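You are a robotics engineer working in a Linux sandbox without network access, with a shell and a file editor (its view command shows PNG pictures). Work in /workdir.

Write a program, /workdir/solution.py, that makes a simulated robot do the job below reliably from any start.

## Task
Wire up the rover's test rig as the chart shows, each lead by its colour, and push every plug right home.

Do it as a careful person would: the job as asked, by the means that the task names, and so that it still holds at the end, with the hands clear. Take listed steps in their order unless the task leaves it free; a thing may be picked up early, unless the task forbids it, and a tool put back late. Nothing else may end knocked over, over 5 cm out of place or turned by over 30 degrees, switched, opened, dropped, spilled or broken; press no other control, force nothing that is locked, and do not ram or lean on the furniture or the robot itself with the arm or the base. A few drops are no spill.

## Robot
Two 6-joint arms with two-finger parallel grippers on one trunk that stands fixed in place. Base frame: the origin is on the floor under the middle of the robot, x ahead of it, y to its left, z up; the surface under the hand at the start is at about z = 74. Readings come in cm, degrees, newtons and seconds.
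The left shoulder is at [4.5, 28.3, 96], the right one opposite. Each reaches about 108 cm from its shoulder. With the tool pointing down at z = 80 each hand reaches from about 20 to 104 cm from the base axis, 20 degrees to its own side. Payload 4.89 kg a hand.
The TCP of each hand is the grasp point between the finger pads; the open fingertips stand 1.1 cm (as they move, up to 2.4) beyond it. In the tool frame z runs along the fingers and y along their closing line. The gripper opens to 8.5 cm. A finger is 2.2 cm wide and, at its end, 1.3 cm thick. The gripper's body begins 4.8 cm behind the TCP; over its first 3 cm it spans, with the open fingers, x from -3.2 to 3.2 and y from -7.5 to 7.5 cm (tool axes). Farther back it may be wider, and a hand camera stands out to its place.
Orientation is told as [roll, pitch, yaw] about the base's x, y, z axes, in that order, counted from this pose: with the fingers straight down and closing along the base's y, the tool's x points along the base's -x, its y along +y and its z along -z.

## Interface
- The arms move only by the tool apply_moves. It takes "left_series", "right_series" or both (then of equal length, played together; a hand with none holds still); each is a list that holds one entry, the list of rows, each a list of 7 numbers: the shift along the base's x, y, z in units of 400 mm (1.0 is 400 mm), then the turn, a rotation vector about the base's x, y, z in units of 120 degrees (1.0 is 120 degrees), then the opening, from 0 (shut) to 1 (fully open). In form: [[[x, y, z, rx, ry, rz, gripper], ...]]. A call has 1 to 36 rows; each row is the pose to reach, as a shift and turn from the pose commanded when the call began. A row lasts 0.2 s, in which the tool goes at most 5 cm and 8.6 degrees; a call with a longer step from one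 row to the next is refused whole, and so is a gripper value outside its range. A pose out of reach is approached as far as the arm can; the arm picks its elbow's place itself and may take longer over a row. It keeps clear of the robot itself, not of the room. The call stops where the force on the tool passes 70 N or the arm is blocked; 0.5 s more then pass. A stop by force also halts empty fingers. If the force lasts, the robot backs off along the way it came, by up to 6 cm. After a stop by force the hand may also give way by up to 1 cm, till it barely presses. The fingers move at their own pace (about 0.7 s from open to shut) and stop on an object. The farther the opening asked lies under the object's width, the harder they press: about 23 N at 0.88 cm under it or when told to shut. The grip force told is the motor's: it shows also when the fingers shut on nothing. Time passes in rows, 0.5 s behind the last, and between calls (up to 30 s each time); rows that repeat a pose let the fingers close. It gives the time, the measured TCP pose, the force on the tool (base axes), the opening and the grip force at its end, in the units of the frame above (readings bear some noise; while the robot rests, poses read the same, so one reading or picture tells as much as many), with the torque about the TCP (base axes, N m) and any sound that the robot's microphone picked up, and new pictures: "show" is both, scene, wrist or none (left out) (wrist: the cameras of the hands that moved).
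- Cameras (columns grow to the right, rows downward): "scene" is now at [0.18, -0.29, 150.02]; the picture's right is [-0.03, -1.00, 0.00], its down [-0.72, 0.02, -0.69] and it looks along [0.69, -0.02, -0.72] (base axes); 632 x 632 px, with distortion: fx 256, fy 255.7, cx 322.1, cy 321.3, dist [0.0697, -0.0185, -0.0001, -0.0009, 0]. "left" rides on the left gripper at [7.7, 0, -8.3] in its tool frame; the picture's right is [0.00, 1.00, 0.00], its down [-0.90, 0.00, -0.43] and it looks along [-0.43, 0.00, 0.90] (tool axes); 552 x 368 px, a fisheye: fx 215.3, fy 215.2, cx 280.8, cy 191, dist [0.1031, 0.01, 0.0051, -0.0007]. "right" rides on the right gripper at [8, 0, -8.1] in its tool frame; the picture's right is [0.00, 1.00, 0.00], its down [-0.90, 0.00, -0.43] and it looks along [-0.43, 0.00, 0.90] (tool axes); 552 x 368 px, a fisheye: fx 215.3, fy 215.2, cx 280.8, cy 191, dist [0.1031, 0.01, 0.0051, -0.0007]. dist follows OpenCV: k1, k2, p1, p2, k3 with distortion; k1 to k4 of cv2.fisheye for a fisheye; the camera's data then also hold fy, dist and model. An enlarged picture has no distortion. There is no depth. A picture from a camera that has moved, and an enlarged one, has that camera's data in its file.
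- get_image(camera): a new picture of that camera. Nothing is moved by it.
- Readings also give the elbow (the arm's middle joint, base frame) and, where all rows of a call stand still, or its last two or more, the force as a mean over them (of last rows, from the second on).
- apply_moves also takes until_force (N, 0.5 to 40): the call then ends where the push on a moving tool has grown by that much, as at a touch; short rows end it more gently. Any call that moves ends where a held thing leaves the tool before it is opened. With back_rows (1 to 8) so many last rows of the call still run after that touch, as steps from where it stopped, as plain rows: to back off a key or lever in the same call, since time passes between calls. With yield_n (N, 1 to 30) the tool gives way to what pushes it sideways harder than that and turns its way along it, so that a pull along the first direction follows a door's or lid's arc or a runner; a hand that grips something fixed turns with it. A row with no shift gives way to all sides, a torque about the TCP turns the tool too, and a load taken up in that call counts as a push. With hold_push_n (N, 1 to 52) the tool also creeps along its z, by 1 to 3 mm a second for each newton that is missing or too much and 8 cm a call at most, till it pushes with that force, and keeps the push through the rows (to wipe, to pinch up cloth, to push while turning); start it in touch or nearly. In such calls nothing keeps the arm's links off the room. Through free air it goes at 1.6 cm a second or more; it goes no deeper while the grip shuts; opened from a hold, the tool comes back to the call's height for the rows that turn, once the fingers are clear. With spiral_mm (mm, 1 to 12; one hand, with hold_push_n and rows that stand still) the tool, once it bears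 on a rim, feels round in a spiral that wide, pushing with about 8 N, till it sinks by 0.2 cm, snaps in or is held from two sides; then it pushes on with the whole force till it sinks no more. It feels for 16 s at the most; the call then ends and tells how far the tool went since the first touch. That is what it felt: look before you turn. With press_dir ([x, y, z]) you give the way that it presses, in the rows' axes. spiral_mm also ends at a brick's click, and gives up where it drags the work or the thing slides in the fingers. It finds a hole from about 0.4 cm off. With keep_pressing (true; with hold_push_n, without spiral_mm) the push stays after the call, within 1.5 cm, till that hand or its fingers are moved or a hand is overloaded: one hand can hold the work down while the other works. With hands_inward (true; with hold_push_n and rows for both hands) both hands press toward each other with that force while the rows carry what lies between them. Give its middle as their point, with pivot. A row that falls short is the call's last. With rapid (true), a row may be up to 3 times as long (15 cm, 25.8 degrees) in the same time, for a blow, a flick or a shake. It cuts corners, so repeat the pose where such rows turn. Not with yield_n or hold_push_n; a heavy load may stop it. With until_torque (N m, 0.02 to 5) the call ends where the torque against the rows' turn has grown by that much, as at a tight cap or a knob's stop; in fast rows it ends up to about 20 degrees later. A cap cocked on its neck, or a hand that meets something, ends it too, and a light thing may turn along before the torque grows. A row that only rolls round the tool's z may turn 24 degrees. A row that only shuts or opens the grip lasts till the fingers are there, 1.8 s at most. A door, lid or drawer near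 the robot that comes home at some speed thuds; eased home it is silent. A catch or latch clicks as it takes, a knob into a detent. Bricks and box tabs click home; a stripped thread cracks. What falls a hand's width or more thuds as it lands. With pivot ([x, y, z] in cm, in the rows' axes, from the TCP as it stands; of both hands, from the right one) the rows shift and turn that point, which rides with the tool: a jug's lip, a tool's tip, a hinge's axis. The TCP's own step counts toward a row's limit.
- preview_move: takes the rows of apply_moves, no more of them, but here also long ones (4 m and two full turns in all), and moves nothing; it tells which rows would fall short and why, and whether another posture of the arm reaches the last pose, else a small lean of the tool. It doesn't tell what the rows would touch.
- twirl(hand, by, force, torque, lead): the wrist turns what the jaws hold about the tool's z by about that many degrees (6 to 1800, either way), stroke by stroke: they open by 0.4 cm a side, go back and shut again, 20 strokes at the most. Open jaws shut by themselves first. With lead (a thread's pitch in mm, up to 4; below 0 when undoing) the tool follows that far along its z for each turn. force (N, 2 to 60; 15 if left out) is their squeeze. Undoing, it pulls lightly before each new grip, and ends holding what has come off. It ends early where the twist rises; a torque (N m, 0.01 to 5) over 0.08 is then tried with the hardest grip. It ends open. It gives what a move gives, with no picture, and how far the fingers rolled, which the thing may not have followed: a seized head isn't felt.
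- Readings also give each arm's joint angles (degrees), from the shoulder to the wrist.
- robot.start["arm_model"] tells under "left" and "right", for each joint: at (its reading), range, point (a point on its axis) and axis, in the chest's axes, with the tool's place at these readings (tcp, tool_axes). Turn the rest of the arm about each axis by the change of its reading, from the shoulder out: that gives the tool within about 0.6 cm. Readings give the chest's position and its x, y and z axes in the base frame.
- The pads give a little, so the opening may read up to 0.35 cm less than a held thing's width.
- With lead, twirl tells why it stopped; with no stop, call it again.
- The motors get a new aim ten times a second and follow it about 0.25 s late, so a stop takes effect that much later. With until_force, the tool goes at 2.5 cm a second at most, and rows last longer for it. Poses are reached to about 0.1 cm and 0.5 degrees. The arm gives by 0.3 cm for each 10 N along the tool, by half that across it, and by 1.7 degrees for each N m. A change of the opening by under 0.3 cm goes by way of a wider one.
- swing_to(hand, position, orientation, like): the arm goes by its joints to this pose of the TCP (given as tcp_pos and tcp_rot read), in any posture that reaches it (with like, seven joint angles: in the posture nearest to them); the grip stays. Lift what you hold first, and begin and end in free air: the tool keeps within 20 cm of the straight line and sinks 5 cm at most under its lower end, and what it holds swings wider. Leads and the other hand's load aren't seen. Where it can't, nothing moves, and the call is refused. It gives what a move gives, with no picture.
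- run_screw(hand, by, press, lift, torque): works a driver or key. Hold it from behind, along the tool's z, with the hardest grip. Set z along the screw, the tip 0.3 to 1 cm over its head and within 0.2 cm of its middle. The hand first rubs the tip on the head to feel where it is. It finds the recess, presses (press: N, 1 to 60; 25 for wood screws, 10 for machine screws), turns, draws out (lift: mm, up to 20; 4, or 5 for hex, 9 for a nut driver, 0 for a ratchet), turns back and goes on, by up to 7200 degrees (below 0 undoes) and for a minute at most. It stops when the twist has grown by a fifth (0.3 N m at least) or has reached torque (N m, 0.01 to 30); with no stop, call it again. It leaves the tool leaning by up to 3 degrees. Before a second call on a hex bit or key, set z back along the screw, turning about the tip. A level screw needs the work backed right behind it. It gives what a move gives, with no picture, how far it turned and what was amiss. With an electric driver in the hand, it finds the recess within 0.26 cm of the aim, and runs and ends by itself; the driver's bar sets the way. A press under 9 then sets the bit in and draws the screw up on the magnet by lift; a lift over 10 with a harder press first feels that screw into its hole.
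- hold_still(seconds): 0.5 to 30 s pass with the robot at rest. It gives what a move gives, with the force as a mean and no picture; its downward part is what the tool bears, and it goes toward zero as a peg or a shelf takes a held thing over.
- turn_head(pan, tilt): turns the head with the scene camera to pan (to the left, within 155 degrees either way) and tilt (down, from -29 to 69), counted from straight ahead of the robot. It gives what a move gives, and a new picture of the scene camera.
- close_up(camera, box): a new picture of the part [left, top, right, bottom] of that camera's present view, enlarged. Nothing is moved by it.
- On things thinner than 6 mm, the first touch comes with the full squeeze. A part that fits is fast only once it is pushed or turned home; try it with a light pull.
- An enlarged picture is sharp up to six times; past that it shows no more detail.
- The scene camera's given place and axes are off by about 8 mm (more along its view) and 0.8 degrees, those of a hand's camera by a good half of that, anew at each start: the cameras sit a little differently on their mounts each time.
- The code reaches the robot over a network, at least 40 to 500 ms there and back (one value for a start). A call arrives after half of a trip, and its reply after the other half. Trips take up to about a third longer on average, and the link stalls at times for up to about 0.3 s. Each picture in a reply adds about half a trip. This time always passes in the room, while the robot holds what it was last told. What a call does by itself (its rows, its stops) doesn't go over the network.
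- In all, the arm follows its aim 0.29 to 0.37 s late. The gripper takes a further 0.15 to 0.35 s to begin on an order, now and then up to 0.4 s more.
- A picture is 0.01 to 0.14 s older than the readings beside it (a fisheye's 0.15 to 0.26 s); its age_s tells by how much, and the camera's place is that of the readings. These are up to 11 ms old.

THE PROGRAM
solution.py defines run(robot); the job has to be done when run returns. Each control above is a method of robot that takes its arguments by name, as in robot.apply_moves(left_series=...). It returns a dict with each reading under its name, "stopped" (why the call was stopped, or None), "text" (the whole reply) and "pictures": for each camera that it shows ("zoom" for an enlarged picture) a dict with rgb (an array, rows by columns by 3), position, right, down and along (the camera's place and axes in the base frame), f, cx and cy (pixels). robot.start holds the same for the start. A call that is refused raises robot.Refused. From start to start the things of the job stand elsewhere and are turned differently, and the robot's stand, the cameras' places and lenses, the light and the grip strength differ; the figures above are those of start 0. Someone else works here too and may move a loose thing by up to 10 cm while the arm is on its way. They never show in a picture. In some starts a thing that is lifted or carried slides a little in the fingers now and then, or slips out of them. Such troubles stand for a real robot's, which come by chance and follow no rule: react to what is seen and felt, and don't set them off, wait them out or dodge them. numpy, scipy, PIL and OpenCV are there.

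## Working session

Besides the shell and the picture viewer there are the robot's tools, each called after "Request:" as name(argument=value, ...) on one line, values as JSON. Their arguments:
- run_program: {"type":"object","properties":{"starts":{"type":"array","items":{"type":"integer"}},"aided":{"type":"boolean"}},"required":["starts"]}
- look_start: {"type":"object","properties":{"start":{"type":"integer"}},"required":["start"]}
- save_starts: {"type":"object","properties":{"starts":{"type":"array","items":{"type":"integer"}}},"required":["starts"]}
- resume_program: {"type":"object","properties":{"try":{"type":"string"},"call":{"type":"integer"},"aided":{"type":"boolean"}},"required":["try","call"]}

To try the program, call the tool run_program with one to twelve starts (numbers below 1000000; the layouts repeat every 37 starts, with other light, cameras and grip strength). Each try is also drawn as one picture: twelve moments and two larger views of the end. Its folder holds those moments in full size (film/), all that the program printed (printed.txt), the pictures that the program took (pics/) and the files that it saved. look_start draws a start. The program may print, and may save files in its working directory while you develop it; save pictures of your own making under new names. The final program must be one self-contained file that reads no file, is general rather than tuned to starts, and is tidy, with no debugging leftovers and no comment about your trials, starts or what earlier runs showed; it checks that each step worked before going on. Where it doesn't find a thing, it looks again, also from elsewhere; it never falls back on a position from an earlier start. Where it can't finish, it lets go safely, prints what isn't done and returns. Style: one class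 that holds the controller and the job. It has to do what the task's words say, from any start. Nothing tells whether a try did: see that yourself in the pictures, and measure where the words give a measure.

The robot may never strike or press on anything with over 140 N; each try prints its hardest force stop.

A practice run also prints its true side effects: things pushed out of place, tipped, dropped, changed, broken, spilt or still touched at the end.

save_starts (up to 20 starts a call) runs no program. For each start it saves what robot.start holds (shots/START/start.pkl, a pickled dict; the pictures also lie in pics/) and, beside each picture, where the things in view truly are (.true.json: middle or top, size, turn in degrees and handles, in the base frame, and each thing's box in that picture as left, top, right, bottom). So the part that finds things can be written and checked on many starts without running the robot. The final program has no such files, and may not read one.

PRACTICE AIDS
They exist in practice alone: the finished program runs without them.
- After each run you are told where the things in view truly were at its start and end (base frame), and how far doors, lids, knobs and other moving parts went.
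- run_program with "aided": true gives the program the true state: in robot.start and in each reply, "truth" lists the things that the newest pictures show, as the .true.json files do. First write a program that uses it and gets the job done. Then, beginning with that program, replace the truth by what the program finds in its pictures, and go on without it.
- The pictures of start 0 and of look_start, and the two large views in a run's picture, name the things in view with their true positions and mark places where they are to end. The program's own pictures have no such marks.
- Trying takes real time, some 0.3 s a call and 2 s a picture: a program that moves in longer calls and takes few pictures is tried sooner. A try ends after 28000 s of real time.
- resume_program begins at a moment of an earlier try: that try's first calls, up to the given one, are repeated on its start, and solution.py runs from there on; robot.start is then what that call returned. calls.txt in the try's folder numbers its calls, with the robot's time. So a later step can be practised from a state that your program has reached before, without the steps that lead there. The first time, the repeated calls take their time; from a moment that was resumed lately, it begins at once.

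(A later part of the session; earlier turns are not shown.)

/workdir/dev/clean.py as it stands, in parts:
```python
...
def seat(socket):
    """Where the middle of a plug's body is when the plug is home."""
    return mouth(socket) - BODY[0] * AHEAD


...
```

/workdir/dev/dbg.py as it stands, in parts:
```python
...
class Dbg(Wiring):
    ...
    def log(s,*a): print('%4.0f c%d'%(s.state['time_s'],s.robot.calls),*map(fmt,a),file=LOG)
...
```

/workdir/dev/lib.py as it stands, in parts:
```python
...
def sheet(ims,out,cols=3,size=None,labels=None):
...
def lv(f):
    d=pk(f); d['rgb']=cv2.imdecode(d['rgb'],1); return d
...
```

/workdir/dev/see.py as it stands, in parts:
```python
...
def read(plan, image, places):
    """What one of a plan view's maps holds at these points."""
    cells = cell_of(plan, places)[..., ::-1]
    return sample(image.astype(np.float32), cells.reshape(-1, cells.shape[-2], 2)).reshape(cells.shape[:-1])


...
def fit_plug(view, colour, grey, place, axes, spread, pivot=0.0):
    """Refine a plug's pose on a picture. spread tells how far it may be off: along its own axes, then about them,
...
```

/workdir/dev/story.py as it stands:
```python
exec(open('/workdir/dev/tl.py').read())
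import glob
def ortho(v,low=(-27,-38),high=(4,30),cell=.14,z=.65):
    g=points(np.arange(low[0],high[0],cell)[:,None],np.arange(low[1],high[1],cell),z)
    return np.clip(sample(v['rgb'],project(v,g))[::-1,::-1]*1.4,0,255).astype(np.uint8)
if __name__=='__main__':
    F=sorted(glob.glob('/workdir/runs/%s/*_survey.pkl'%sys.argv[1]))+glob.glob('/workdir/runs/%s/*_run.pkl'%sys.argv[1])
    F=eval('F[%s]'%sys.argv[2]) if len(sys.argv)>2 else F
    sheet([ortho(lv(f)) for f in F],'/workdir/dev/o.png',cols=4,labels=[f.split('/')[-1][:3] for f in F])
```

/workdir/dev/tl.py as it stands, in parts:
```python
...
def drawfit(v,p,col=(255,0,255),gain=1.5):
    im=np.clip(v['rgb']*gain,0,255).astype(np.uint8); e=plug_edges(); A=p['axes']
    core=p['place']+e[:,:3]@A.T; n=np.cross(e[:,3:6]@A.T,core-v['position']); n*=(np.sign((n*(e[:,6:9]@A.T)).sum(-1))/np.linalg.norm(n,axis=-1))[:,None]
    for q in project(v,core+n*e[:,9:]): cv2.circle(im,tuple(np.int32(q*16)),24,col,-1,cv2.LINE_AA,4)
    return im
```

```bash
cd /workdir/dev; python3 acts.py 027_start124 8: | cut -c1-280; echo; python3 acts.py 027_start87 8: | cut -c1-280; echo; python3 acts.py 027_start198 8: | cut -c1-280; python3 story.py 027_start124 8:28
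```

```text
32 (RADIO) y[-10.12 -13.12] y15 s0.83 {risk:0.22 room:0.95} hov{} grip [-0.12 -0. 0. ] 15.27 1.07 pT1.80 HOME
36 (RADIO unit) y[-5. -19.5] y-3 s0.83 {risk:0.00 room:-0.71} hov{red:[0. 0.29] green:[0. 2.47]} hem grip [-0.12 0.2 0. ] -1.63 -0.74 SLIDE way out [-2.25 3.9 0. ]
38 (RADIO unit) y[-5.25 -18.38] y6 s0.84 {risk:0.00 room:-0.05} hov{} hem grip [-0.12 0.2 0. ] 3.84 -0.12 TOW pT0.32 tow=None
41 (RADIO unit) y[-9.38 -17.25] y-15 s0.80 {risk:0.00 room:-1.06} hov{red:[0. 0.77] green:[0. 2.42]} hem grip [-0.5 -0. 0. ] -14.60 -1.01 SLIDE way out [0.61 3.45 0. ]
43 (RADIO unit) y[-8.62 -15.25] y0 s0.84 {risk:0.00 room:-0.72} hov{} hem grip [-0.12 0.2 0. ] 0.30 -0.57 TOW pT0.25 tow=None
46 (RADIO unit) y[-13.12 -10.62] y-12 s0.79 {risk:0.00 room:-0.99} hov{red:[0. 1.14]} hem grip [-0.12 0. 0. ] -10.26 -1.05 SLIDE way out [0.61 3.45 0. ]
48 (RADIO unit) y[-12.5 -9.12] y0 s0.81 {risk:0.00 room:-1.09} hov{red:[0. 1.33]} hem grip [-0.12 0. 0. ] 1.01 -1.06 TOW pT0.31 tow=None
51 (RADIO unit) y[-12.25 -8.5 ] y-9 s0.79 {risk:0.00 room:-1.04} hov{red:[0. 1.25]} hem grip [-0.12 -0. 0. ] -9.27 -1.07 SLIDE way out [0.61 3.45 0. ]
53 (RADIO unit) y[-11.5 -6. ] y6 s0.79 {risk:0.00 room:-1.09} hov{red:[0. 0.92]} hem grip [-0.12 -0. 0. ] 6.35 -1.07 TOW pT0.21 tow=None
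56 (RADIO unit) y[-13.25 -3.75] y-153 s0.62 {risk:0.00 room:-0.73} hov{red:[0. 1.33] yellow:[0. 2.34] green:[0. 3.09]} hem grip [-0.12 -0. 0. ] 10.32 -1.03 SLIDE way out [4.21 3.54 0. ]
58 (RADIO unit) y[-11.25 -2.62] y12 s0.77 {risk:0.00 room:-0.97} hov{red:[0. 0.67] yellow:[0. 4.27] green:[0. 1.65] white:[0. 0.24]} hem grip [-0.12 -0. 0. ] 6.44 -1.05 TOW pT0.32 tow=None
61 (RADIO unit) y[-11.25 -3.12] y12 s0.79 {risk:0.00 room:-1.03} hov{red:[0. 0.54] yellow:[0. 3.84] green:[0. 1.68] white:[0. 0.25]} hem grip [-0.12 -0. 0. ] 8.28 -1.08 SLIDE way out [-0.96 5.42 0. ]
63 (RADIO unit) y[-12. -2.75] y12 s0.70 {risk:0.00 room:-0.76} hov{red:[0. 0.22] yellow:[0. 4.52] green:[0. 2.24] white:[0. 0.16]} hem grip [-0.12 0.2 0. ] 10.21 -0.70 TOW pT0.27 tow=None
66 (POWER) r[-10.88 -5.25] y3 s0.85 {risk:0.48 room:-0.69} hov{yellow:[0. 0.23] green:[0. 1.4] white:[0. 0.36]} hem grip [-0.12 -0.2 0. ] 3.32 -0.78 SLIDE way out [-1.75 -3.03 0. ]
68 (POWER) r[-12. -7.88] y-9 s0.85 {risk:0.29 room:1.23} hov{} grip [-0.12 0. 0. ] -8.98 1.22 pT1.81 <F8.39 STOP> HOME
72 (12 V unit) r[-13. -23.] y-36 s0.86 {risk:0.00 room:4.86} hov{} grip [-0.12 -0. 0. ] -36.57 4.87 pT1.82 HOME
76 pT1.80 pT1.79 pT1.80 pT1.79 pT1.83 pT1.79 pT1.79 pT1.79 pT1.79

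32 (RADIO) y[-10.12 -13.25] y15 s0.79 {risk:0.26 room:1.25} hov{} grip [-0.12 0. 0. ] 14.41 1.32 pT1.80 HOME
36 (RADIO unit) y[-6.5 -19.75] y0 s0.76 {risk:0.00 room:-0.97} hov{red:[0. 7.14] green:[0. 4.29]} hem grip [-0.12 0.2 0. ] 0.04 -0.91 SLIDE way out [-2.25 3.9 0. ]
38 (RADIO unit) y[-6.62 -18.75] y0 s0.81 {risk:0.00 room:-1.08} hov{red:[0. 0.12] green:[0. 0.76]} hem grip [-0.12 0.2 0. ] 0.44 -0.98 TOW pT0.32 tow=None
41 (RADIO unit) y[-11.25 -14.25] y-15 s0.81 {risk:0.00 room:-1.06} hov{red:[0. 0.22]} hem grip [-0.12 0. 0. ] -14.82 -1.04 SLIDE way out [0.61 3.45 0. ]
43 (RADIO unit) y[-10.25 -11.5 ] y-3 s0.80 {risk:0.00 room:-1.03} hov{red:[0. 0.2]} hem grip [-0.12 0. 0. ] -2.16 -1.10 TOW pT0.30 tow=None
46 (RADIO unit) y[-11.25 -8.12] y-3 s0.81 {risk:0.00 room:-1.03} hov{red:[0. 0.32] white:[0. 0.15]} hem grip [-0.12 -0. 0. ] -2.74 -1.08 SLIDE way out [2.68 2.25 0. ]
48 (RADIO unit) y[-8.88 -6.12] y0 s0.79 {risk:0.00 room:-0.29} hov{red:[0. 0.12] green:[0. 1.91] white:[0. 0.21]} hem grip [-0.12 -0. 0. ] -0.08 -0.36 TOW pT0.00 tow=None
51 (RADIO unit) y[-8.88 -6.25] y0 s0.77 {risk:0.00 room:-0.47} hov{red:[0. 0.12] green:[0. 2.17] white:[0. 0.25]} hem grip [-0.12 0.2 0. ] 0.03 -0.31 SLIDE way out [1.25 2.17 0. ]
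53 (RADIO unit) y[-8.25 -4.62] y6 s0.79 {risk:0.00 room:0.74} hov{yellow:[0. 2.88] green:[0. 4.39] white:[0. 0.36]} grip [-0.12 -0. 0. ] 6.45 0.76 way [ 0. -0.5 0. ] brush=T pT1.81 HOME
58 (POWER) r[-8.88 -9.38] y9 s0.83 {risk:0.30 room:2.74} hov{} grip [-0.12 0. 0. ] 11.55 2.98 pT1.80 HOME
62 (12 V unit) r[-12.62 -24. ] y-36 s0.84 {risk:0.00 room:3.97} hov{} grip [-0.12 0. 0. ] -38.68 3.72 pT1.80 HOME
66 pT1.81 pT1.79 pT1.81 pT1.83 pT1.81 pT1.79 pT1.82 pT1.81 pT1.82 pT1.78

32 (RADIO) y[-10.12 -13. ] y15 s0.81 {risk:0.17 room:0.45} hov{} grip [-0.12 0. 0. ] 15.32 0.49 pT1.82 HOME
36 (RADIO unit) y[-5.12 -18.88] y3 s0.82 {risk:0.00 room:-0.31} hov{red:[0. 0.13]} hem grip [-0.12 0.2 0. ] 3.11 -0.34 SLIDE way out [-3.45 2.89 0. ]
38 (RADIO unit) y[-6.5 -17.62] y12 s0.81 {risk:0.00 room:-0.16} hov{} grip [-0.12 0.2 0. ] 9.90 -0.07 pF2.60
40 (RADIO unit) y[-6.5 -17.62] y12 s0.81 {risk:0.00 room:-0.16} hov{} hem grip [-0.12 0.2 0. ] 9.83 -0.13 SLIDE way out [-2.68 2.25 0. ]
42 UNPLUG DRIVER unit pT1.81 <F30 pop> spot [ -9. -14.]
43 (RADIO unit) y[-6.25 -18.62] y-6 s0.81 {risk:0.00 room:-1.04} hov{red:[0. 0.54]} hem grip [-0.12 -0. 0. ] -5.46 -1.10 SLIDE way out [3.45 2.89 0. ]
45 DRAW_BACK DRIVER unit hov{red:[0. 1.11] yellow:[0. 3.68]} grip [-0.12 -0. 0. ] -14.25 0.70 TOW pT0.27 tow=None
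48 (RADIO unit) y[-3.62 -17. ] y-6 s0.82 {risk:0.00 room:-0.10} hov{red:[0. 0.12]} hem grip [-0.12 0.2 0. ] -8.81 -0.12 TOW pT0.32 tow=None
51 DRAW_BACK POWER hov{yellow:[0. 0.2]} hem grip [-0.12 -0. 0. ] -52.17 -0.61 TOW pT0.20 tow=None
54 (RADIO unit) y[-12.38 -17.5 ] y-9 s0.79 {risk:0.00 room:-1.07} hov{red:[0. 0.38]} hem grip [-0.12 -0. 0. ] -8.70 -1.08 SLIDE way out [5.17 1.88 0. ]
56 (RADIO unit) y[-8. -16.] y-15 s0.80 {risk:0.00 room:-1.09} hov{red:[0. 0.18]} hem grip [-0.12 0. 0. ] -14.28 -1.06 TOW pT0.20 tow=None
59 (RADIO unit) y[-14. -12.25] y-30 s0.74 {risk:0.00 room:-1.08} hov{red:[0. 0.92]} hem grip [-0.5 0. 0. ] -30.22 -0.99 SLIDE way out [3.45 2.89 0. ]
61 (RADIO unit) y[-11.5 -10.62] y-21 s0.81 {risk:0.00 room:-0.91} hov{red:[0. 0.89]} hem grip [-0.5 0.2 0. ] -20.83 -0.90 TOW pT0.31 tow=None
64 (RADIO unit) y[-14.75 -8.62] y-36 s0.75 {risk:0.00 room:-1.05} hov{red:[0. 1.35]} hem grip [-0.12 0. 0. ] -33.14 -1.03 SLIDE way out [5.5 0. 0. ]
66 (RADIO unit) y[-10.5 -8.5] y-27 s0.79 {risk:0.00 room:-0.81} hov{red:[0. 0.79]} hem grip [-0.12 -0. 0. ] -27.49 -1.05 TOW pT0.00 tow=None
69 (DRIVER unit) g[-12.75 -5.88] y-24 s0.80 {risk:0.00 room:0.51} hov{red:[0. 3.73] yellow:[0. 2.8]} grip [-0.9 -0. 0. ] -23.60 0.47 way [0. 1. 0.] brush=T pT1.79 HOME
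74 (12 V unit) r[-16.38 -19. ] y-45 s0.86 {risk:0.09 room:5.44} hov{} grip [-0.12 0. 0. ] -47.06 5.48 pT1.78 HOME
78 DRAW_BACK RADIO unit hov{red:[0. 0.88]} hem grip [-0.12 0. 0. ] 14.96 -1.08 TOW pT0.31 tow=None
81 (POWER) r[-7. -9.5] y6 s0.77 {risk:0.00 room:-0.21} hov{yellow:[0. 0.2] white:[0. 0.11]} hem grip [-0.12 0. 0. ] -3.81 -0.47 SLIDE way out [-2.75 -4.76 0. ]
83 (POWER) r[-8. -13.12] y-6 s0.82 {risk:0.00 room:-0.47} hov{yellow:[0. 0.17]} hem grip [-0.12 -0. 0. ] -16.54 -0.65 TOW pT0.19 tow=None
86 (POWER) r[-10.12 -21. ] y-24 s0.72 {risk:0.00 room:-0.77} hov{yellow:[0.04 0.19] green:[2.23 0. ]} hem grip [-0.12 -0.2 0. ] -24.11 -0.79 SLIDE way out [-2.25 -3.9 0. ]
88 (POWER) r[-9.38 -22. ] y-27 s0.59 {risk:0.00 room:-0.77} hov{yellow:[0.02 0.17] green:[2.34 0.01]} hem grip [-0.12 -0.2 0. ] -33.06 -0.70 TOW pT0.23 tow=None
91 (POWER) r[-9.75 -25.25] y-51 s0.88 {risk:0.00 room:-0.97} hov{yellow:[0. 0.24]} hem grip [-0.12 -0. 0. ] -53.21 -0.82 SLIDE way out [ 1.75 -3.03 0. ]
93 (POWER) r[-8.12 -27.5 ] y-51 s0.87 {risk:0.00 room:-0.79} hov{red:[0. 3.55] yellow:[0. 0.21] white:[0. 0.15]} hem grip [-0.12 -0.2 0. ] -54.33 -0.61 TOW pT0.17 tow=None
96 (POWER) r[-13. -29.] y-63 s0.85 {risk:0.00 room:-0.61} hov{red:[0. 5.45] yellow:[0. 0.22]} hem grip [-0.12 -0.2 0. ] -65.45 -0.48 SLIDE way out [-1.75 -3.03 0. ]
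98 (POWER) r[-13. -30.38] y-66 s0.86 {risk:0.00 room:-0.52} hov{red:[0. 3.49] yellow:[0. 0.17]} hem grip [-0.12 -0.2 0. ] -66.56 -0.38 TOW pT0.24 tow=None
101 (POWER) r[-13.12 -29.88] y-63 s0.85 {risk:0.00 room:-0.74} hov{red:[0. 3.46] yellow:[0. 0.24]} hem grip [-0.12 -0. 0. ] -63.47 -0.76 SLIDE way out [-0.61 -3.45 0. ]
103 (POWER) r[-13.5 -33.12] y-75 s0.88 {risk:0.00 room:1.80} hov{} grip [-0.12 0. 0. ] -74.36 1.73 pT1.78 HOME
107 pT1.80 pT1.80 pT1.78 pT1.80 pT1.81 pT1.82 pT1.83 pT1.77 pT1.81
```

View /workdir/dev/o.png

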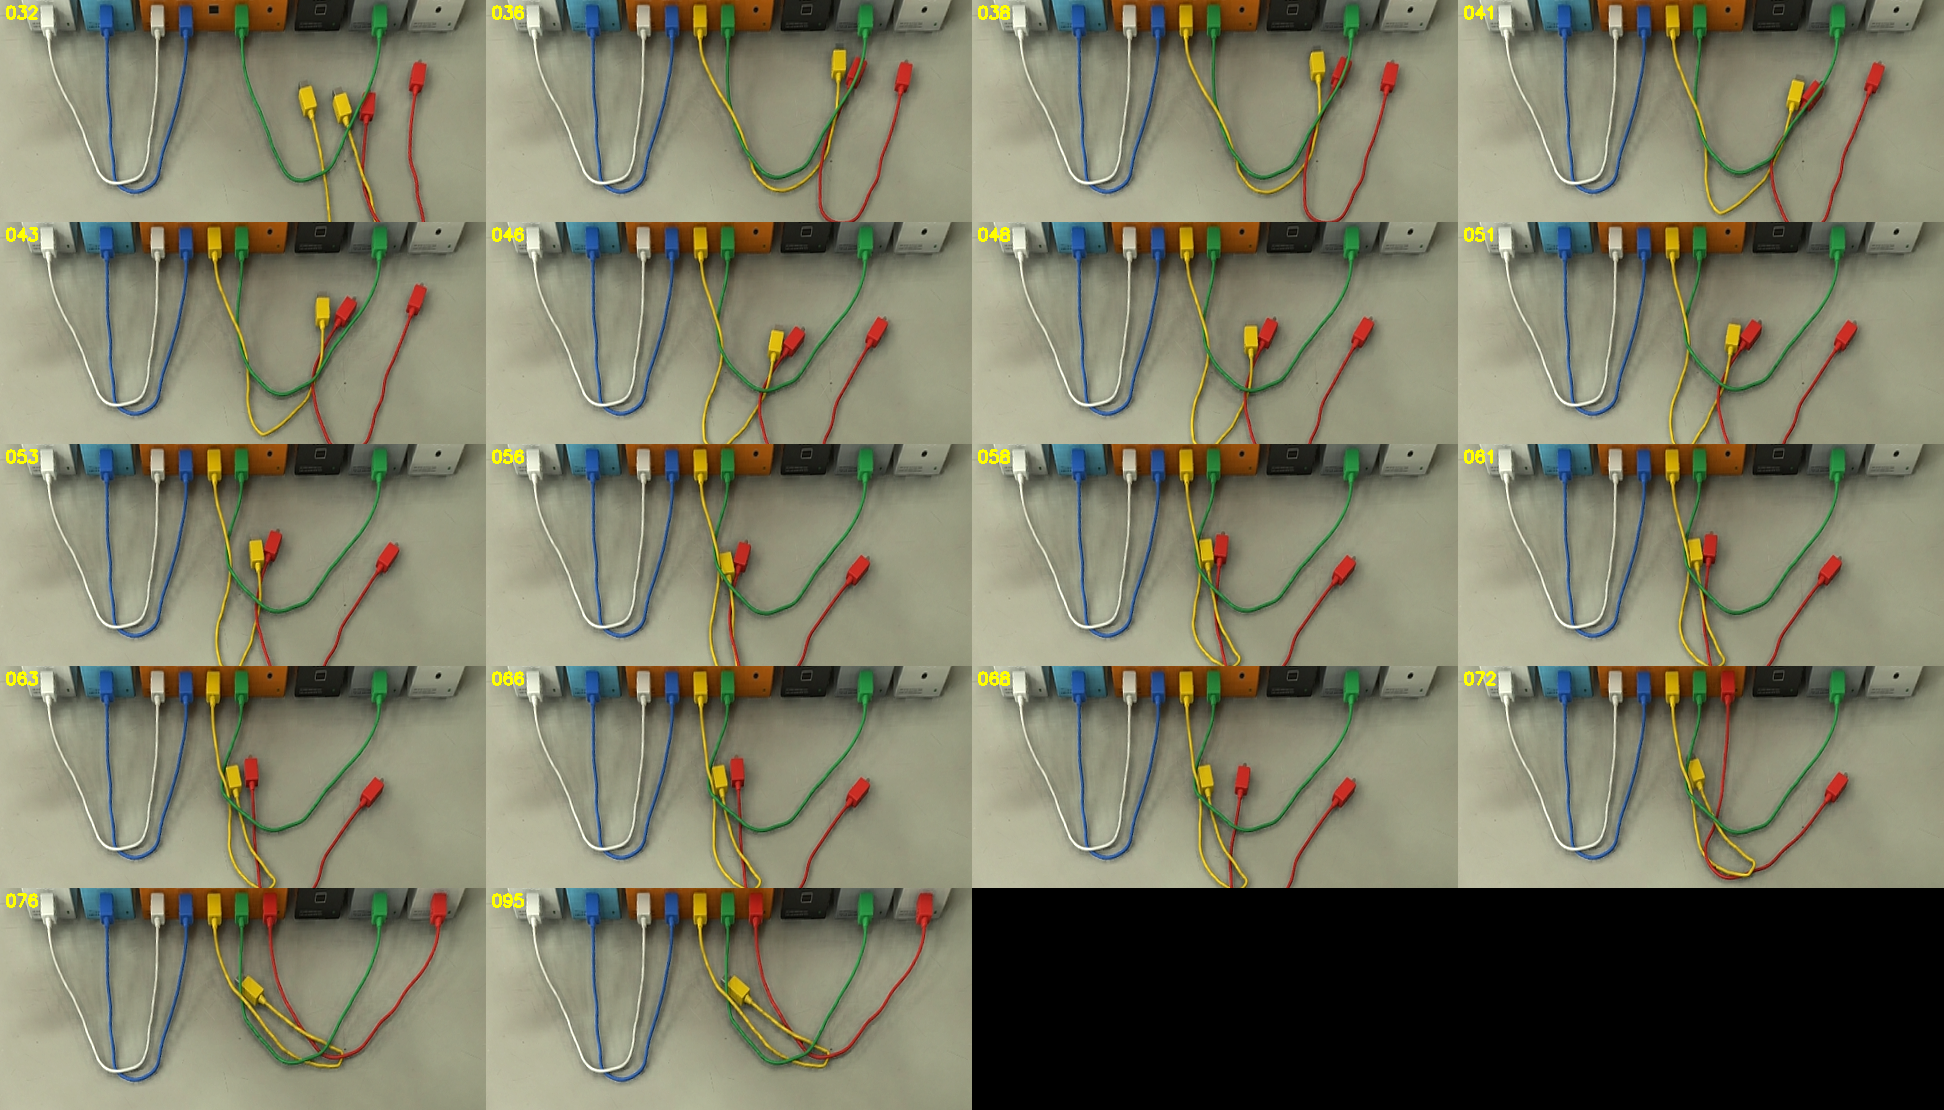

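```bash
cd /workdir/dev; for s in 124 87 198; do grep -A4 "way out \[" ../runs/027_start$s/log.txt | grep "mv" | cut -c1-150 | head -14; echo; done; grep -B12 -A6 -i "passed 70\|over 70\|70 N" ../runs/027_start198/log.txt | cut -c1-200 | head -50; echo; grep -n "inspect\|fit_plug\|PUSH_AGAIN" ../runs/027_start77/log.txt | tail -60 | grep -A3 -i "RADIO$\|RADIO [TF]" | cut -c1-170
```

```text
 569 c252      mv r {until_force:2} ([ -5.11 -19.64   3.73] R[-0.2  0.  -1.3]) F [-0.7  0.   1.4] gap 0.00 stopped in row 10 (right hand): the force o
 574 c253      mv r {until_force:16} ([ -7.26 -15.77   3.76] R[-0.1 -0.3 -1.4]) F [-0.31 -2.1   5.5 ] gap 0.00 None
 650 c282      mv r {until_force:2} ([ -9.49 -17.53   3.72] R[ -0.1  -0.1 -14.4]) F [-0.09  1.    1.2 ] gap 0.02 stopped in row 10 (right hand): the f
 654 c283      mv r {until_force:16} ([ -8.98 -14.23   3.72] R[  0.3   0.  -14.4]) F [-0.29  2.2   3.2 ] gap 0.02 stopped in row 15 (right hand): the 
 730 c311      mv r {until_force:2} ([-13.37 -10.9    3.75] R[  0.1  -0.3 -10.3]) F [ 0.4 -0.   0. ] gap 0.00 stopped in row 11 (right hand): the forc
 733 c312      mv r {until_force:16} ([-13.    -8.27   3.73] R[  0.2  -0.3 -10.2]) F [0.72 3.4  5.3 ] gap 0.00 stopped in row 14 (right hand): the for
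 807 c341      mv r {until_force:2} ([-12.27  -8.78   3.73] R[-0.2  0.  -9.3]) F [ 0.1 -0.2 -0.2] gap 0.00 stopped in row 9 (right hand): the force on
 811 c342      mv r {until_force:16} ([-11.71  -5.31   3.71] R[-0.4  0.  -9.3]) F [-0.42 -2.9   5.8 ] gap 0.00 None
 887 c371      mv r {until_force:2} ([-13.59  -3.75   3.74] R[-0.   0.2 10.6]) F [-0.8 -0.1  0.9] gap 0.01 stopped in row 9 (right hand): the force on
 893 c372      mv r {until_force:16} ([-9.36 -0.3   3.43] R[-0.2  0.  10.5]) F [-0.9 -0.2  1.7] gap 0.01 None
 965 c401      mv r {until_force:2} ([-11.26  -3.51   3.72] R[-0.1 -0.1  8. ]) F [ 0.4 -0.3 -0.2] gap 0.01 stopped in row 9 (right hand): the force on
 970 c402      mv r {until_force:16} ([-12.22   1.92   3.53] R[-0.1 -0.1  8. ]) F [-0.4 -0.5  0.6] gap 0.01 None
1042 c430      mv r {until_force:2} ([-10.83  -4.85   3.74] R[-0.2  0.   3. ]) F [ 1.   -0.01 -0.5 ] gap 0.00 stopped in row 10 (right hand): the forc
1046 c431      mv r {until_force:16} ([-12.52  -7.84   3.73] R[ 0.  -0.1  2.9]) F [1.51 1.99 6.4 ] gap 0.00 None

 576 c245      mv r {until_force:2} ([ -6.46 -19.89   3.73] R[-0.2  0.3  0.1]) F [0.3 0.  0.7] gap 0.01 stopped in row 10 (right hand): the force on t
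 581 c246      mv r {until_force:16} ([ -8.58 -16.12   3.75] R[-0.3 -0.3 -0. ]) F [ 1.5 -3.3  8.2] gap 0.01 None
 656 c273      mv r {until_force:2} ([-11.26 -14.39   3.74] R[  0.1  -0.1 -14.9]) F [-0.4  0.1  0.7] gap 0.01 stopped in row 10 (right hand): the forc
 660 c274      mv r {until_force:16} ([-10.59 -11.17   3.73] R[ -0.1  -0.1 -14.9]) F [-1.9 -3.4  7.5] gap 0.01 None
 738 c303      mv r {until_force:2} ([-11.65  -8.19   3.73] R[-0.3  0.1 -2.6]) F [0.4 0.  0.2] gap 0.00 stopped in row 11 (right hand): the force on t
 743 c304      mv r {until_force:16} ([-8.89 -6.01  3.72] R[-0.3  0.  -2.6]) F [-1.2 -1.7  3.4] gap 0.00 None
 818 c332      mv r {until_force:2} ([-9.2  -6.43  3.73] R[ 0.  -0.1  0.1]) F [0.1 0.4 0.9] gap 0.00 stopped in row 9 (right hand): the force on the t
 821 c333      mv r {until_force:16} ([-7.92 -4.22  3.72] R[-0.1 -0.1  0.1]) F [-2.8 -2.9  5.2] gap 0.00 None

 499 c242      mv r {until_force:2} ([ -5.12 -19.09   3.73] R[ 0.1 -0.1  3.3]) F [ 0.5 -0.2  0.2] gap 0.00 stopped in row 10 (right hand): the force o
 503 c243      mv r {until_force:16} ([ -8.46 -16.35   3.73] R[0.1 0.  3.3]) F [-0.9  0.1  2.2] gap 0.00 stopped in row 19 (right hand): the force on 
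 554 c267      mv r {until_force:2} ([ -6.31 -17.85   3.74] R[-0.   0.1 10. ]) F [0.6 0.9 0.3] gap 0.01 stopped in row 10 (right hand): the force on t
 558 c268      mv r {until_force:16} ([ -8.94 -15.68   3.74] R[-0.2 -0.1 10. ]) F [ 2.6 -1.6  6.3] gap 0.01 None
 624 c295      mv r {until_force:2} ([ -6.62 -18.93   3.73] R[-0.   0.2 -5.5]) F [ 0.9  0.2 -0.6] gap 0.00 stopped in row 10 (right hand): the force o
 628 c296      mv r {until_force:16} ([ -3.21 -16.03   3.71] R[-0.3  0.2 -5.6]) F [-2.2 -2.   5.6] gap 0.00 None
 780 c358      mv r {until_force:2} ([-12.77 -17.68   3.72] R[ 0.2 -0.1 -8.5]) F [ 0.4 -0.6  0.6] gap 0.03 stopped in row 10 (right hand): the force o
 785 c359      mv r {until_force:16} ([ -7.67 -15.81   3.73] R[ 0.   0.1 -8.5]) F [-4.6 -1.   8. ] gap 0.03 None
 854 c388      mv r {until_force:2} ([-14.39 -12.54   3.72] R[  0.1  -0.1 -30.4]) F [0.3 0.2 0.9] gap 0.00 stopped in row 9 (right hand): the force on
 859 c389      mv r {until_force:16} ([-10.98  -9.79   3.73] R[ -0.1  -0.1 -30.4]) F [-4.2 -1.6  8.8] gap 0.00 None
 926 c418      mv r {until_force:2} ([-15.16  -8.63   3.72] R[  0.   0. -33.]) F [-0.1  0.  -0.1] gap 0.02 stopped in row 10 (right hand): the force o
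 931 c419      mv r {until_force:16} ([-9.73 -8.64  3.71] R[ -0.1   0.2 -33. ]) F [-3.3  0.2  6.2] gap 0.02 None
1154 c521      mv r {until_force:2} ([-7.17 -9.25  3.72] R[-0.   0.1  6.2]) F [-0.2  0.1 -0.1] gap 0.00 stopped in row 10 (right hand): the force on t
1159 c522      mv r {until_force:16} ([ -9.83 -14.02   3.72] R[ 0.2 -0.1  6.3]) F [1.3 1.8 4.2] gap 0.00 None

 469 c229      mv l {until_force:10.30} ([-1.42 -0.03  4.67] R[ 0.3  0.4 -0. ]) F [-2.   0.4 -0.2] gap 1.82 stopped in row 5 (left hand): the force on the tool changed by as much as was asked; the com
 469 c229   press_home left -> True 1.82 [-1.42 -0.03  4.67]
 478 c231   fetch -> True
 481 c233    pic 36 survey
 481 c233 survey 7 (y[ -5.12 -18.88] y3 s0.82 r[ -6.25 -21.75] y-21 s0.52 r[ -6.75 -28.5 ] y-12 s0.85) [0.3 0.2 0.2]
 481 c233 PLAN (RADIO unit) y[ -5.12 -18.88] y3 s0.82 {risk:0.00 room:-0.31}
 486 c235    pic 37 hover
 486 c235      fit_plug fit0.87 [ 0.01 -0.01  0.   -0.   -0.    0.11]
 486 c235   hover right 0 y[ -5.34 -18.81] y3 s0.91 err[ 0.07 -0.01 -0.1 ] tyaw3 tilt88 {red:[0.   0.13]} hem grip [-0.12  0.2   0.  ] 3.11 -0.34
 486 c235 SLIDE right 0 RADIO unit <pic>
 486 c235    way out [-3.45  2.89  0.  ]
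 499 c242      mv r {until_force:2} ([ -5.12 -19.09   3.73] R[ 0.1 -0.1  3.3]) F [ 0.5 -0.2  0.2] gap 0.00 stopped in row 10 (right hand): the force on the tool changed by as much as was asked; the co
 503 c243      mv r {until_force:16} ([ -8.46 -16.35   3.73] R[0.1 0.  3.3]) F [-0.9  0.1  2.2] gap 0.00 stopped in row 19 (right hand): the force on the tool passed its limit at 70 N (the readings ar
 511 c245   slide -> True
 511 c245   fetch -> False
 514 c247    pic 38 survey
 514 c247 survey 7 (y[ -6.5  -17.62] y12 s0.81 r[ -6.38 -21.38] y-24 s0.52 r[ -6.88 -28.5 ] y-15 s0.85) [0.2 0.3 0.1]
 514 c247 PLAN (RADIO unit) y[ -6.5  -17.62] y12 s0.81 {risk:0.00 room:-0.16}
 518 c249    pic 39 hover

448:1119 c529 PUSH_AGAIN RADIO True
450:1124 c531    pic 87 inspect
451:1124 c531      fit_plug fit0.84 [-0.17  0.03 -0.01  0.    4.15  0.08]
452:1124 c531   inspect -> fit0.84 [-0.17  0.03 -0.01  0.    4.15  0.08]
```

```bash
cd /workdir/dev; for s in 77 81 91 82 43 46; do echo == $s; python3 acts.py 027_start$s | grep -A1 "SLIDE" | cut -c1-230; done
```

```text
== 77
28 (RADIO unit) y[-9.62 -6.75] y45 s0.67 {risk:0.00 room:0.35} hov{red:[1.45 3.47] green:[0. 0.23]} grip [-0.9 -0. 0. ] 49.46 0.40 SLIDE way out [ 0.96 -5.42 0. ]
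30 (RADIO unit) y[-9.62 -7. ] y57 s0.82 {risk:0.00 room:0.24} hov{red:[0. 3.63] green:[0. 0.13]} grip [-0.12 0. 0. ] 56.62 0.23 way [ 2.25 -1.25 0. ] brush=T pT1.82 <F8.90 STOP> HOME
== 81
9 (RADIO) y[-13.62 -13.88] y21 s0.72 {risk:0.00 room:0.06} hov{red:[0. 4.54] yellow:[0. 0.39] green:[0. 2.51]} hem grip [-0.12 0. 0. ] 31.80 -0.22 SLIDE way out [4.21 3.54 0. ]
11 (RADIO) y[-11.62 -12.38] y18 s0.67 {risk:0.00 room:1.72} hov{red:[0. 5.01] green:[0. 3.3]} grip [-0.12 -0. 0. ] 15.11 1.00 way [ 0. -0.75 0. ] brush=T pT1.82 <F8.41 STOP> HOME
--
30 (DRIVE) g[-5. -8.62] y0 s0.69 {risk:1.94 room:-0.40} hov{red:[0. 5.98] green:[0. 0.12]} hem grip [-0.9 -0. 0. ] 1.06 -0.38 SLIDE way out None TOW pT0.31 tow=None
33 (DRIVER unit) g[-7. -11.25] y12 s0.69 {risk:1.16 room:0.66} hov{red:[1.62 4.96] yellow:[0.02 1.61]} grip [-0.12 -0. 0. ] 12.67 0.73 way [ 1.75 -1.25 0. ] brush=T pT1.79 HOME
== 91
26 (RADIO unit) y[-4.25 -1.38] y24 s0.73 {risk:0.00 room:-1.06} hov{yellow:[0. 5.25] green:[0. 0.49] white:[0. 0.19]} hem grip [-0.12 0. 0. ] 15.76 -1.03 SLIDE way out None TOW pT0.34 tow=None
29 (RADIO unit) y[-4.88 -2. ] y30 s0.77 {risk:0.00 room:-1.07} hov{yellow:[0. 4.38] green:[0. 0.48] white:[0. 0.16]} hem grip [-0.12 0. 0. ] 21.19 -1.03 TOW pT0.32 tow=None
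32 (RADIO unit) y[-5. -2.12] y33 s0.77 {risk:0.00 room:-1.08} hov{yellow:[0. 4.21] green:[0. 0.56] white:[0. 0.15]} hem grip [-0.12 0. 0. ] 22.66 -1.02 SLIDE way out [-5.5 0. 0. ]
34 UNPLUG RADIO pT1.80 <F30 pop> spot [-11. 18.]
35 (RADIO unit) y[-6.38 -0.88] y45 s0.63 {risk:0.21 room:-0.41} hov{yellow:[0. 0.1] green:[0. 2.29] white:[0. 0.11]} hem grip [-0.9 -0.2 0. ] 50.36 -0.35 SLIDE way out [-4.23 -1.54 0. ]
37 (RADIO unit) y[-6.88 -1.5 ] y54 s0.80 {risk:0.24 room:-0.21} hov{green:[0. 2.24]} hem grip [-0.12 -0. 0. ] 54.00 -0.32 TOW pT0.24 tow=None
--
67 (DRIVER unit) g[-4.75 -5.38] y24 s0.51 {risk:3.79 room:-0.57} hov{red:[0. 4.38]} hem grip [-0.12 0.2 0. ] 26.56 -0.56 SLIDE way out [-1.25 2.17 0. ]
69 (DRIVER unit) g[-5.62 -4. ] y27 s0.64 {risk:3.79 room:0.53} hov{red:[0. 0.26] yellow:[0. 0.23]} grip [-0.12 -0. 0. ] 26.74 0.58 pT1.79 <F6 STOP> spot [-10. -3.]
== 82
== 43
30 (GPS unit) w[-4.88 12.25] y-12 s0.79 {risk:0.00 room:-0.50} hov{blue:[0. 5.09]} hem grip [-0.12 -0.2 0. ] -11.13 -0.49 SLIDE way out [-4.23 -1.54 0. ]
32 (GPS unit) w[-5. 12.] y-12 s0.79 {risk:0.00 room:-0.29} hov{blue:[0. 4.22]} hem grip [-0.12 -0.2 0. ] -14.03 -0.20 TOW pT0.01 tow=None
35 (GPS unit) w[-5. 12.] y-12 s0.79 {risk:0.00 room:-0.29} hov{blue:[0. 4.13]} hem grip [-0.12 -0.2 0. ] -14.05 -0.20 SLIDE way out [-3.29 -1.2 0. ]
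37 (GPS unit) w[-5.75 11.62] y-18 s0.78 {risk:0.00 room:0.22} hov{blue:[0. 2.64]} grip [-0.12 -0.2 0. ] -16.58 0.34 way [0. 0. 0.] brush=T pT1.79 HOME
--
47 (DRIVE) g[-5. 2.38] y27 s0.81 {risk:0.00 room:-0.50} hov{yellow:[0. 3.63] blue:[0. 4.8] white:[0. 0.11]} hem grip [-0.12 -0. 0. ] 27.24 -0.55 SLIDE way out None TOW pT0.34 tow=None
50 (DRIVE) g[-7. 3.38] y45 s0.77 {risk:0.00 room:0.38} hov{blue:[0.93 4.18]} grip [-0.12 -0. 0. ] 45.05 0.32 way [-0.5 -1.5 0. ] brush=T pT1.79 HOME
== 46
21 (RADIO) y[-2.5 -11. ] y0 s0.75 {risk:0.54 room:0.10} hov{red:[0. 0.28]} grip [-0.12 -0.2 0. ] -0.91 -0.03 SLIDE way out [-3.29 -1.2 0. ]
23 (RADIO) y[-4.88 -11.88] y-3 s0.83 {risk:0.54 room:0.87} hov{} grip [-0.12 0. 0. ] -5.16 0.90 pT1.80 HOME
```

```bash
cd /workdir/dev; grep -A3 "INSPECT RADIO$" ../runs/027_start77/log.txt | grep "pic\|inspect ->" | cut -c1-120; cat > t33.py <<'EOF'
import glob,re,numpy as np
np.set_printoptions(precision=2,suppress=True,linewidth=200)
R={}
for f in sorted(glob.glob('/workdir/runs/02[3-7]_*/log.txt')):
    L=open(f).read()
    tail=L[L.rfind('PUSH_AGAIN'):] if 'PUSH_AGAIN' in L else ''
    for m in re.finditer(r'INSPECT ([\w ]+)\n(?:.*\n){1,4}?.*inspect -> fit([\d.]+) \[(.*?)\]',tail):
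        R.setdefault(m.group(1),[]).append((f[14:26],float(m.group(2)),*map(float,m.group(3).split())))
for k,v in R.items():
    a=np.array([x[1:] for x in v]); print(k,len(a),'x',np.percentile(a[:,1],[0,10,50,90,100]),'pitch',np.percentile(a[:,5],[0,10,50,90,100]),'yaw',np.percentile(a[:,6],[0,50,100]))
    for x in v:
        if x[2]<-.15 or abs(x[6])>5.3: print('    ',x)
EOF
python3 t33.py
```

```text
 840 c397    pic 59 inspect
 840 c397   inspect -> fit0.88 [-0.16  0.02 -0.01  0.    3.54  1.51]
1014 c476    pic 69 inspect
1014 c476   inspect -> fit0.86 [-0.21  0.02 -0.02 -0.    4.13  0.32]
1035 c488    pic 75 inspect
1035 c488   inspect -> fit0.85 [-0.17  0.04 -0.01 -0.    3.4   0.6 ]
1103 c519    pic 81 inspect
1103 c519   inspect -> fit0.84 [-0.22  0.01 -0.01 -0.    4.58 -0.04]
1124 c531    pic 87 inspect
1124 c531   inspect -> fit0.84 [-0.17  0.03 -0.01  0.    4.15  0.08]
1191 c563    pic 93 inspect
1191 c563   inspect -> fit0.84 [-0.22  0.03 -0.01 -0.    2.72  0.39]
12 V unit 74 x [-0.18  0.01  0.06  0.11  0.15] pitch [-1.48 -0.42  0.21  1.11  2.44] yaw [-2.99 -0.42  0.39]
     ('025_start123', 0.83, -0.18, -0.02, -0.0, 0.0, 2.44, -2.99)
GPS unit 38 x [-0.09 -0.01  0.02  0.07  0.1 ] pitch [-0.61  1.27  1.65  2.05  2.39] yaw [-0.28  0.2   0.55]
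CAMERA unit 38 x [0.03 0.07 0.11 0.14 0.16] pitch [-0.58 -0.16  0.36  0.89  1.98] yaw [-0.83 -0.42 -0.14]
CAM 40 x [-0.34 -0.05  0.    0.1   0.14] pitch [-1.48  0.25  1.5   3.08  3.76] yaw [-0.86 -0.29  0.38]
     ('027_start81/', 0.87, -0.34, 0.05, -0.02, 0.0, -1.48, -0.36)
RADIO 40 x [-0.22 -0.07  0.01  0.05  0.15] pitch [-0.68  0.56  0.94  2.    4.15] yaw [-0.54  0.17  0.79]
     ('027_start77/', 0.84, -0.17, 0.03, -0.01, 0.0, 4.15, 0.08)
     ('027_start77/', 0.84, -0.22, 0.03, -0.01, -0.0, 2.72, 0.39)
POWER 38 x [-0.27 -0.07 -0.01  0.1   0.15] pitch [-4.79 -0.57  0.52  2.    3.59] yaw [-0.53  0.08  3.86]
     ('024_start113', 0.89, -0.27, 0.04, -0.01, -0.0, -2.25, 0.79)
     ('024_start113', 0.88, -0.21, -0.07, -0.01, 0.0, -4.79, 3.86)
RADIO unit 35 x [-0.15 -0.03  0.02  0.05  0.06] pitch [-0.35  0.46  0.98  1.64  2.57] yaw [-1.45 -0.18  5.25]
DRIVER unit 38 x [-0.18 -0.06  0.01  0.08  0.12] pitch [-0.82 -0.48  0.35  2.1   3.16] yaw [-0.78 -0.27  0.65]
     ('023_start91/', 0.9, -0.18, 0.01, -0.0, 0.0, -0.09, -0.55)
GPS 30 x [-0.05 -0.03  0.01  0.04  0.07] pitch [0.74 0.9  1.28 2.3  4.  ] yaw [-0.01  0.21  0.8 ]
DRIVE 34 x [-0.16 -0.08  0.02  0.1   0.12] pitch [-1.16 -0.46  1.19  3.3   4.34] yaw [-0.49  0.18  0.68]
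     ('027_start77/', 0.87, -0.16, 0.01, -0.02, 0.0, 3.34, 0.62)
```

```bash
cd /workdir/dev; grep  "INSPECT\|inspect ->\|PUSH_AGAIN\|press_home\|END" ../runs/027_start77/log.txt | tail -75 | cut -c1-420 | sed 's/  */ /g' | awk '{$1="";$2="";print}' | paste -sd' ' | sed 's/INSPECT/\n/g; s/PUSH_AGAIN/\n  PA/g' | tail -42; grep "sight scene" ../runs/027_start77/log.txt; cat > t34.py <<'EOF'
exec(open('/workdir/dev/tl.py').read())
ims=[]
for n in (69,75,81,93):
    v=lv('/workdir/runs/027_start77/%03d_inspect.pkl'%n); h=v['camera']
    fit=fit_plug(v,'yellow',v['grey'][h],seat('RADIO'),np.eye(3),[0.4,0.12,0.05,0,6,5],pivot=1.5)
    print(n,h,fit['change'],[ (t['place'],t['score']) for t in v['plugs'] if t['colour']=='yellow'])
    ims.append(drawfit(v,fit))
sheet(ims,'/workdir/dev/o.png',cols=4)
EOF
python3 t34.py
```

```text
  
  PA DRIVER unit False   
 DRIVER unit   inspect -> fit0.90 [-0.03 0.01 -0.01 -0. 3.03 -0.4 ]   
  PA 12 V unit False   
 12 V unit   inspect -> fit0.84 [ 0.08 0.01 0.01 -0. -0.32 -0.21]   
 GPS unit   inspect -> fit0.96 [-0. -0.01 -0. 0. 1.66 0.38]   
 CAMERA unit   inspect -> fit0.82 [ 0.08 -0.01 0. -0. -0. -0.28]   
 GPS   inspect -> fit0.93 [-0.02 0.01 -0. -0. 2.03 0.39]   
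 CAM   inspect -> fit0.87 [-0.02 -0.01 -0. -0. 2.34 0.38]   
 RADIO   inspect -> fit0.86 [-0.21 0.02 -0.02 -0. 4.13 0.32]   
 DRIVE   inspect -> fit0.86 [-0.14 0. -0.02 0. 3.3 0.65]   
 POWER   inspect -> fit0.91 [-0.05 0. -0. -0. -0.1 -0.06]   
 RADIO unit   inspect -> fit0.96 [ 0.02 0. -0. -0. 0.93 -0.22]   
 DRIVER unit   inspect -> fit0.90 [ 0.02 0.03 -0. -0. 3.34 -0.17]   
 12 V unit   inspect -> fit0.81 [ 0.06 0. 0. 0. -0.06 -0.3 ]   
  PA RADIO True   
 RADIO   inspect -> fit0.85 [-0.17 0.04 -0.01 -0. 3.4 0.6 ]   press_home right -> True 1.80 [-1.62 0.05 4.87]   
 GPS unit   inspect -> fit0.96 [-0.01 -0.03 -0. 0. 1.88 0.34]   
 CAMERA unit   inspect -> fit0.83 [ 0.06 -0. -0. 0. 0.14 -0.31]   
 GPS   inspect -> fit0.92 [-0.01 -0. -0. -0. 1.47 0.72]   
 CAM   inspect -> fit0.87 [-0.03 -0.03 -0.01 0. 2.41 0.22]   
 RADIO   inspect -> fit0.84 [-0.22 0.01 -0.01 -0. 4.58 -0.04]   
 DRIVE   inspect -> fit0.84 [-0.18 0.03 -0.02 0. 3.43 0.65]   
 POWER   inspect -> fit0.90 [-0.14 0.01 -0.01 0. 0.66 0.53]   
 RADIO unit   inspect -> fit0.97 [ 0.01 -0. 0. 0. 0.84 -0.16]   
 DRIVER unit   inspect -> fit0.91 [-0.03 0.01 -0. -0. 3.27 -0.14]   
 12 V unit   inspect -> fit0.83 [ 0.09 -0.01 0.01 0. -0.31 -0.24]   
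  PA RADIO True   
 RADIO   inspect -> fit0.84 [-0.17 0.03 -0.01 0. 4.15 0.08]   press_home right -> True 1.80 [-1.64 0.03 4.87]   
 GPS unit   inspect -> fit0.96 [-0.08 -0.03 -0.01 -0. 2.23 0.36]   
 CAMERA unit   inspect -> fit0.83 [ 0.1 -0.02 0. -0. -0.16 -0.3 ]   
 GPS   inspect -> fit0.93 [-0.03 -0.01 -0.01 -0. 1.75 0.31]   
 CAM   inspect -> fit0.88 [-0.04 -0. -0.01 -0. 2.57 0.38]   
 RADIO   inspect -> fit0.84 [-0.22 0.03 -0.01 -0. 2.72 0.39]   
 DRIVE   inspect -> fit0.87 [-0.16 0.01 -0.02 0. 3.34 0.62]   
 POWER   inspect -> fit0.91 [-0.07 -0.01 -0.01 -0. 0.13 0.03]   
 RADIO unit   inspect -> fit0.96 [ 0.01 -0.01 -0. -0. 0.79 -0.2 ]   
 DRIVER unit   inspect -> fit0.90 [ 0.06 0. -0. 0. 0.74 -0.7 ]   
 12 V unit   inspect -> fit0.82 [ 0.09 0.01 0. 0. -0.17 -0.34]   END {GPS unit:0 CAMERA unit:0 GPS:0 CAM:0 RADIO:0 DRIVE:0 POWER:0 RADIO unit:0 DRIVER unit:0 12 V unit:0} ((w [-1.58 22.5 2.82] 0 90) (w [-1.56 7.6 2.82] 0 90) (b [-1.57 14.5 2.82] 0 90) (b [-1.56 3.8 2.82] 0 90) (y [-1.56 0. 2.72] 0 91) (y [ -1.54 -14.5 2.82] 0 90) (g [-1.55 -3.8 2.82] 0 90) (g [ -1.53 -22.5 2.82] -1 89) (r [-1.5 -7.6 2.72] 0 92) (r [ -1.47 -30.5 2.82] 0 90))
  55 c30 sight scene True 10 [79.51 -3.5  73.98 -0.06] {left:[-0.49  0.15  0.05  0.49  0.11  0.29] right:[ 0.24 -0.57  1.09 -0.41  0.08 -0.09] scene:[ 0.06 -0.17  0.16 -0.34 -0.12  0.4 ]}
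69 right [-0.21  0.02 -0.02 -0.    4.13  0.32] [(array([-1.56,  0.  ,  2.82]), 90), (array([ -1.54, -14.5 ,   2.82]), 89)]
75 right [-0.17  0.04 -0.01 -0.    3.4   0.6 ] [(array([-1.56,  0.  ,  2.82]), 90), (array([ -1.54, -14.5 ,   2.82]), 89)]
81 right [-0.22  0.01 -0.01 -0.    4.58 -0.04] [(array([-1.56,  0.  ,  2.82]), 90), (array([ -1.54, -14.5 ,   2.82]), 90)]
93 right [-0.22  0.03 -0.01 -0.    2.72  0.39] [(array([-1.56,  0.  ,  2.72]), 91), (array([ -1.54, -14.5 ,   2.82]), 90)]
```

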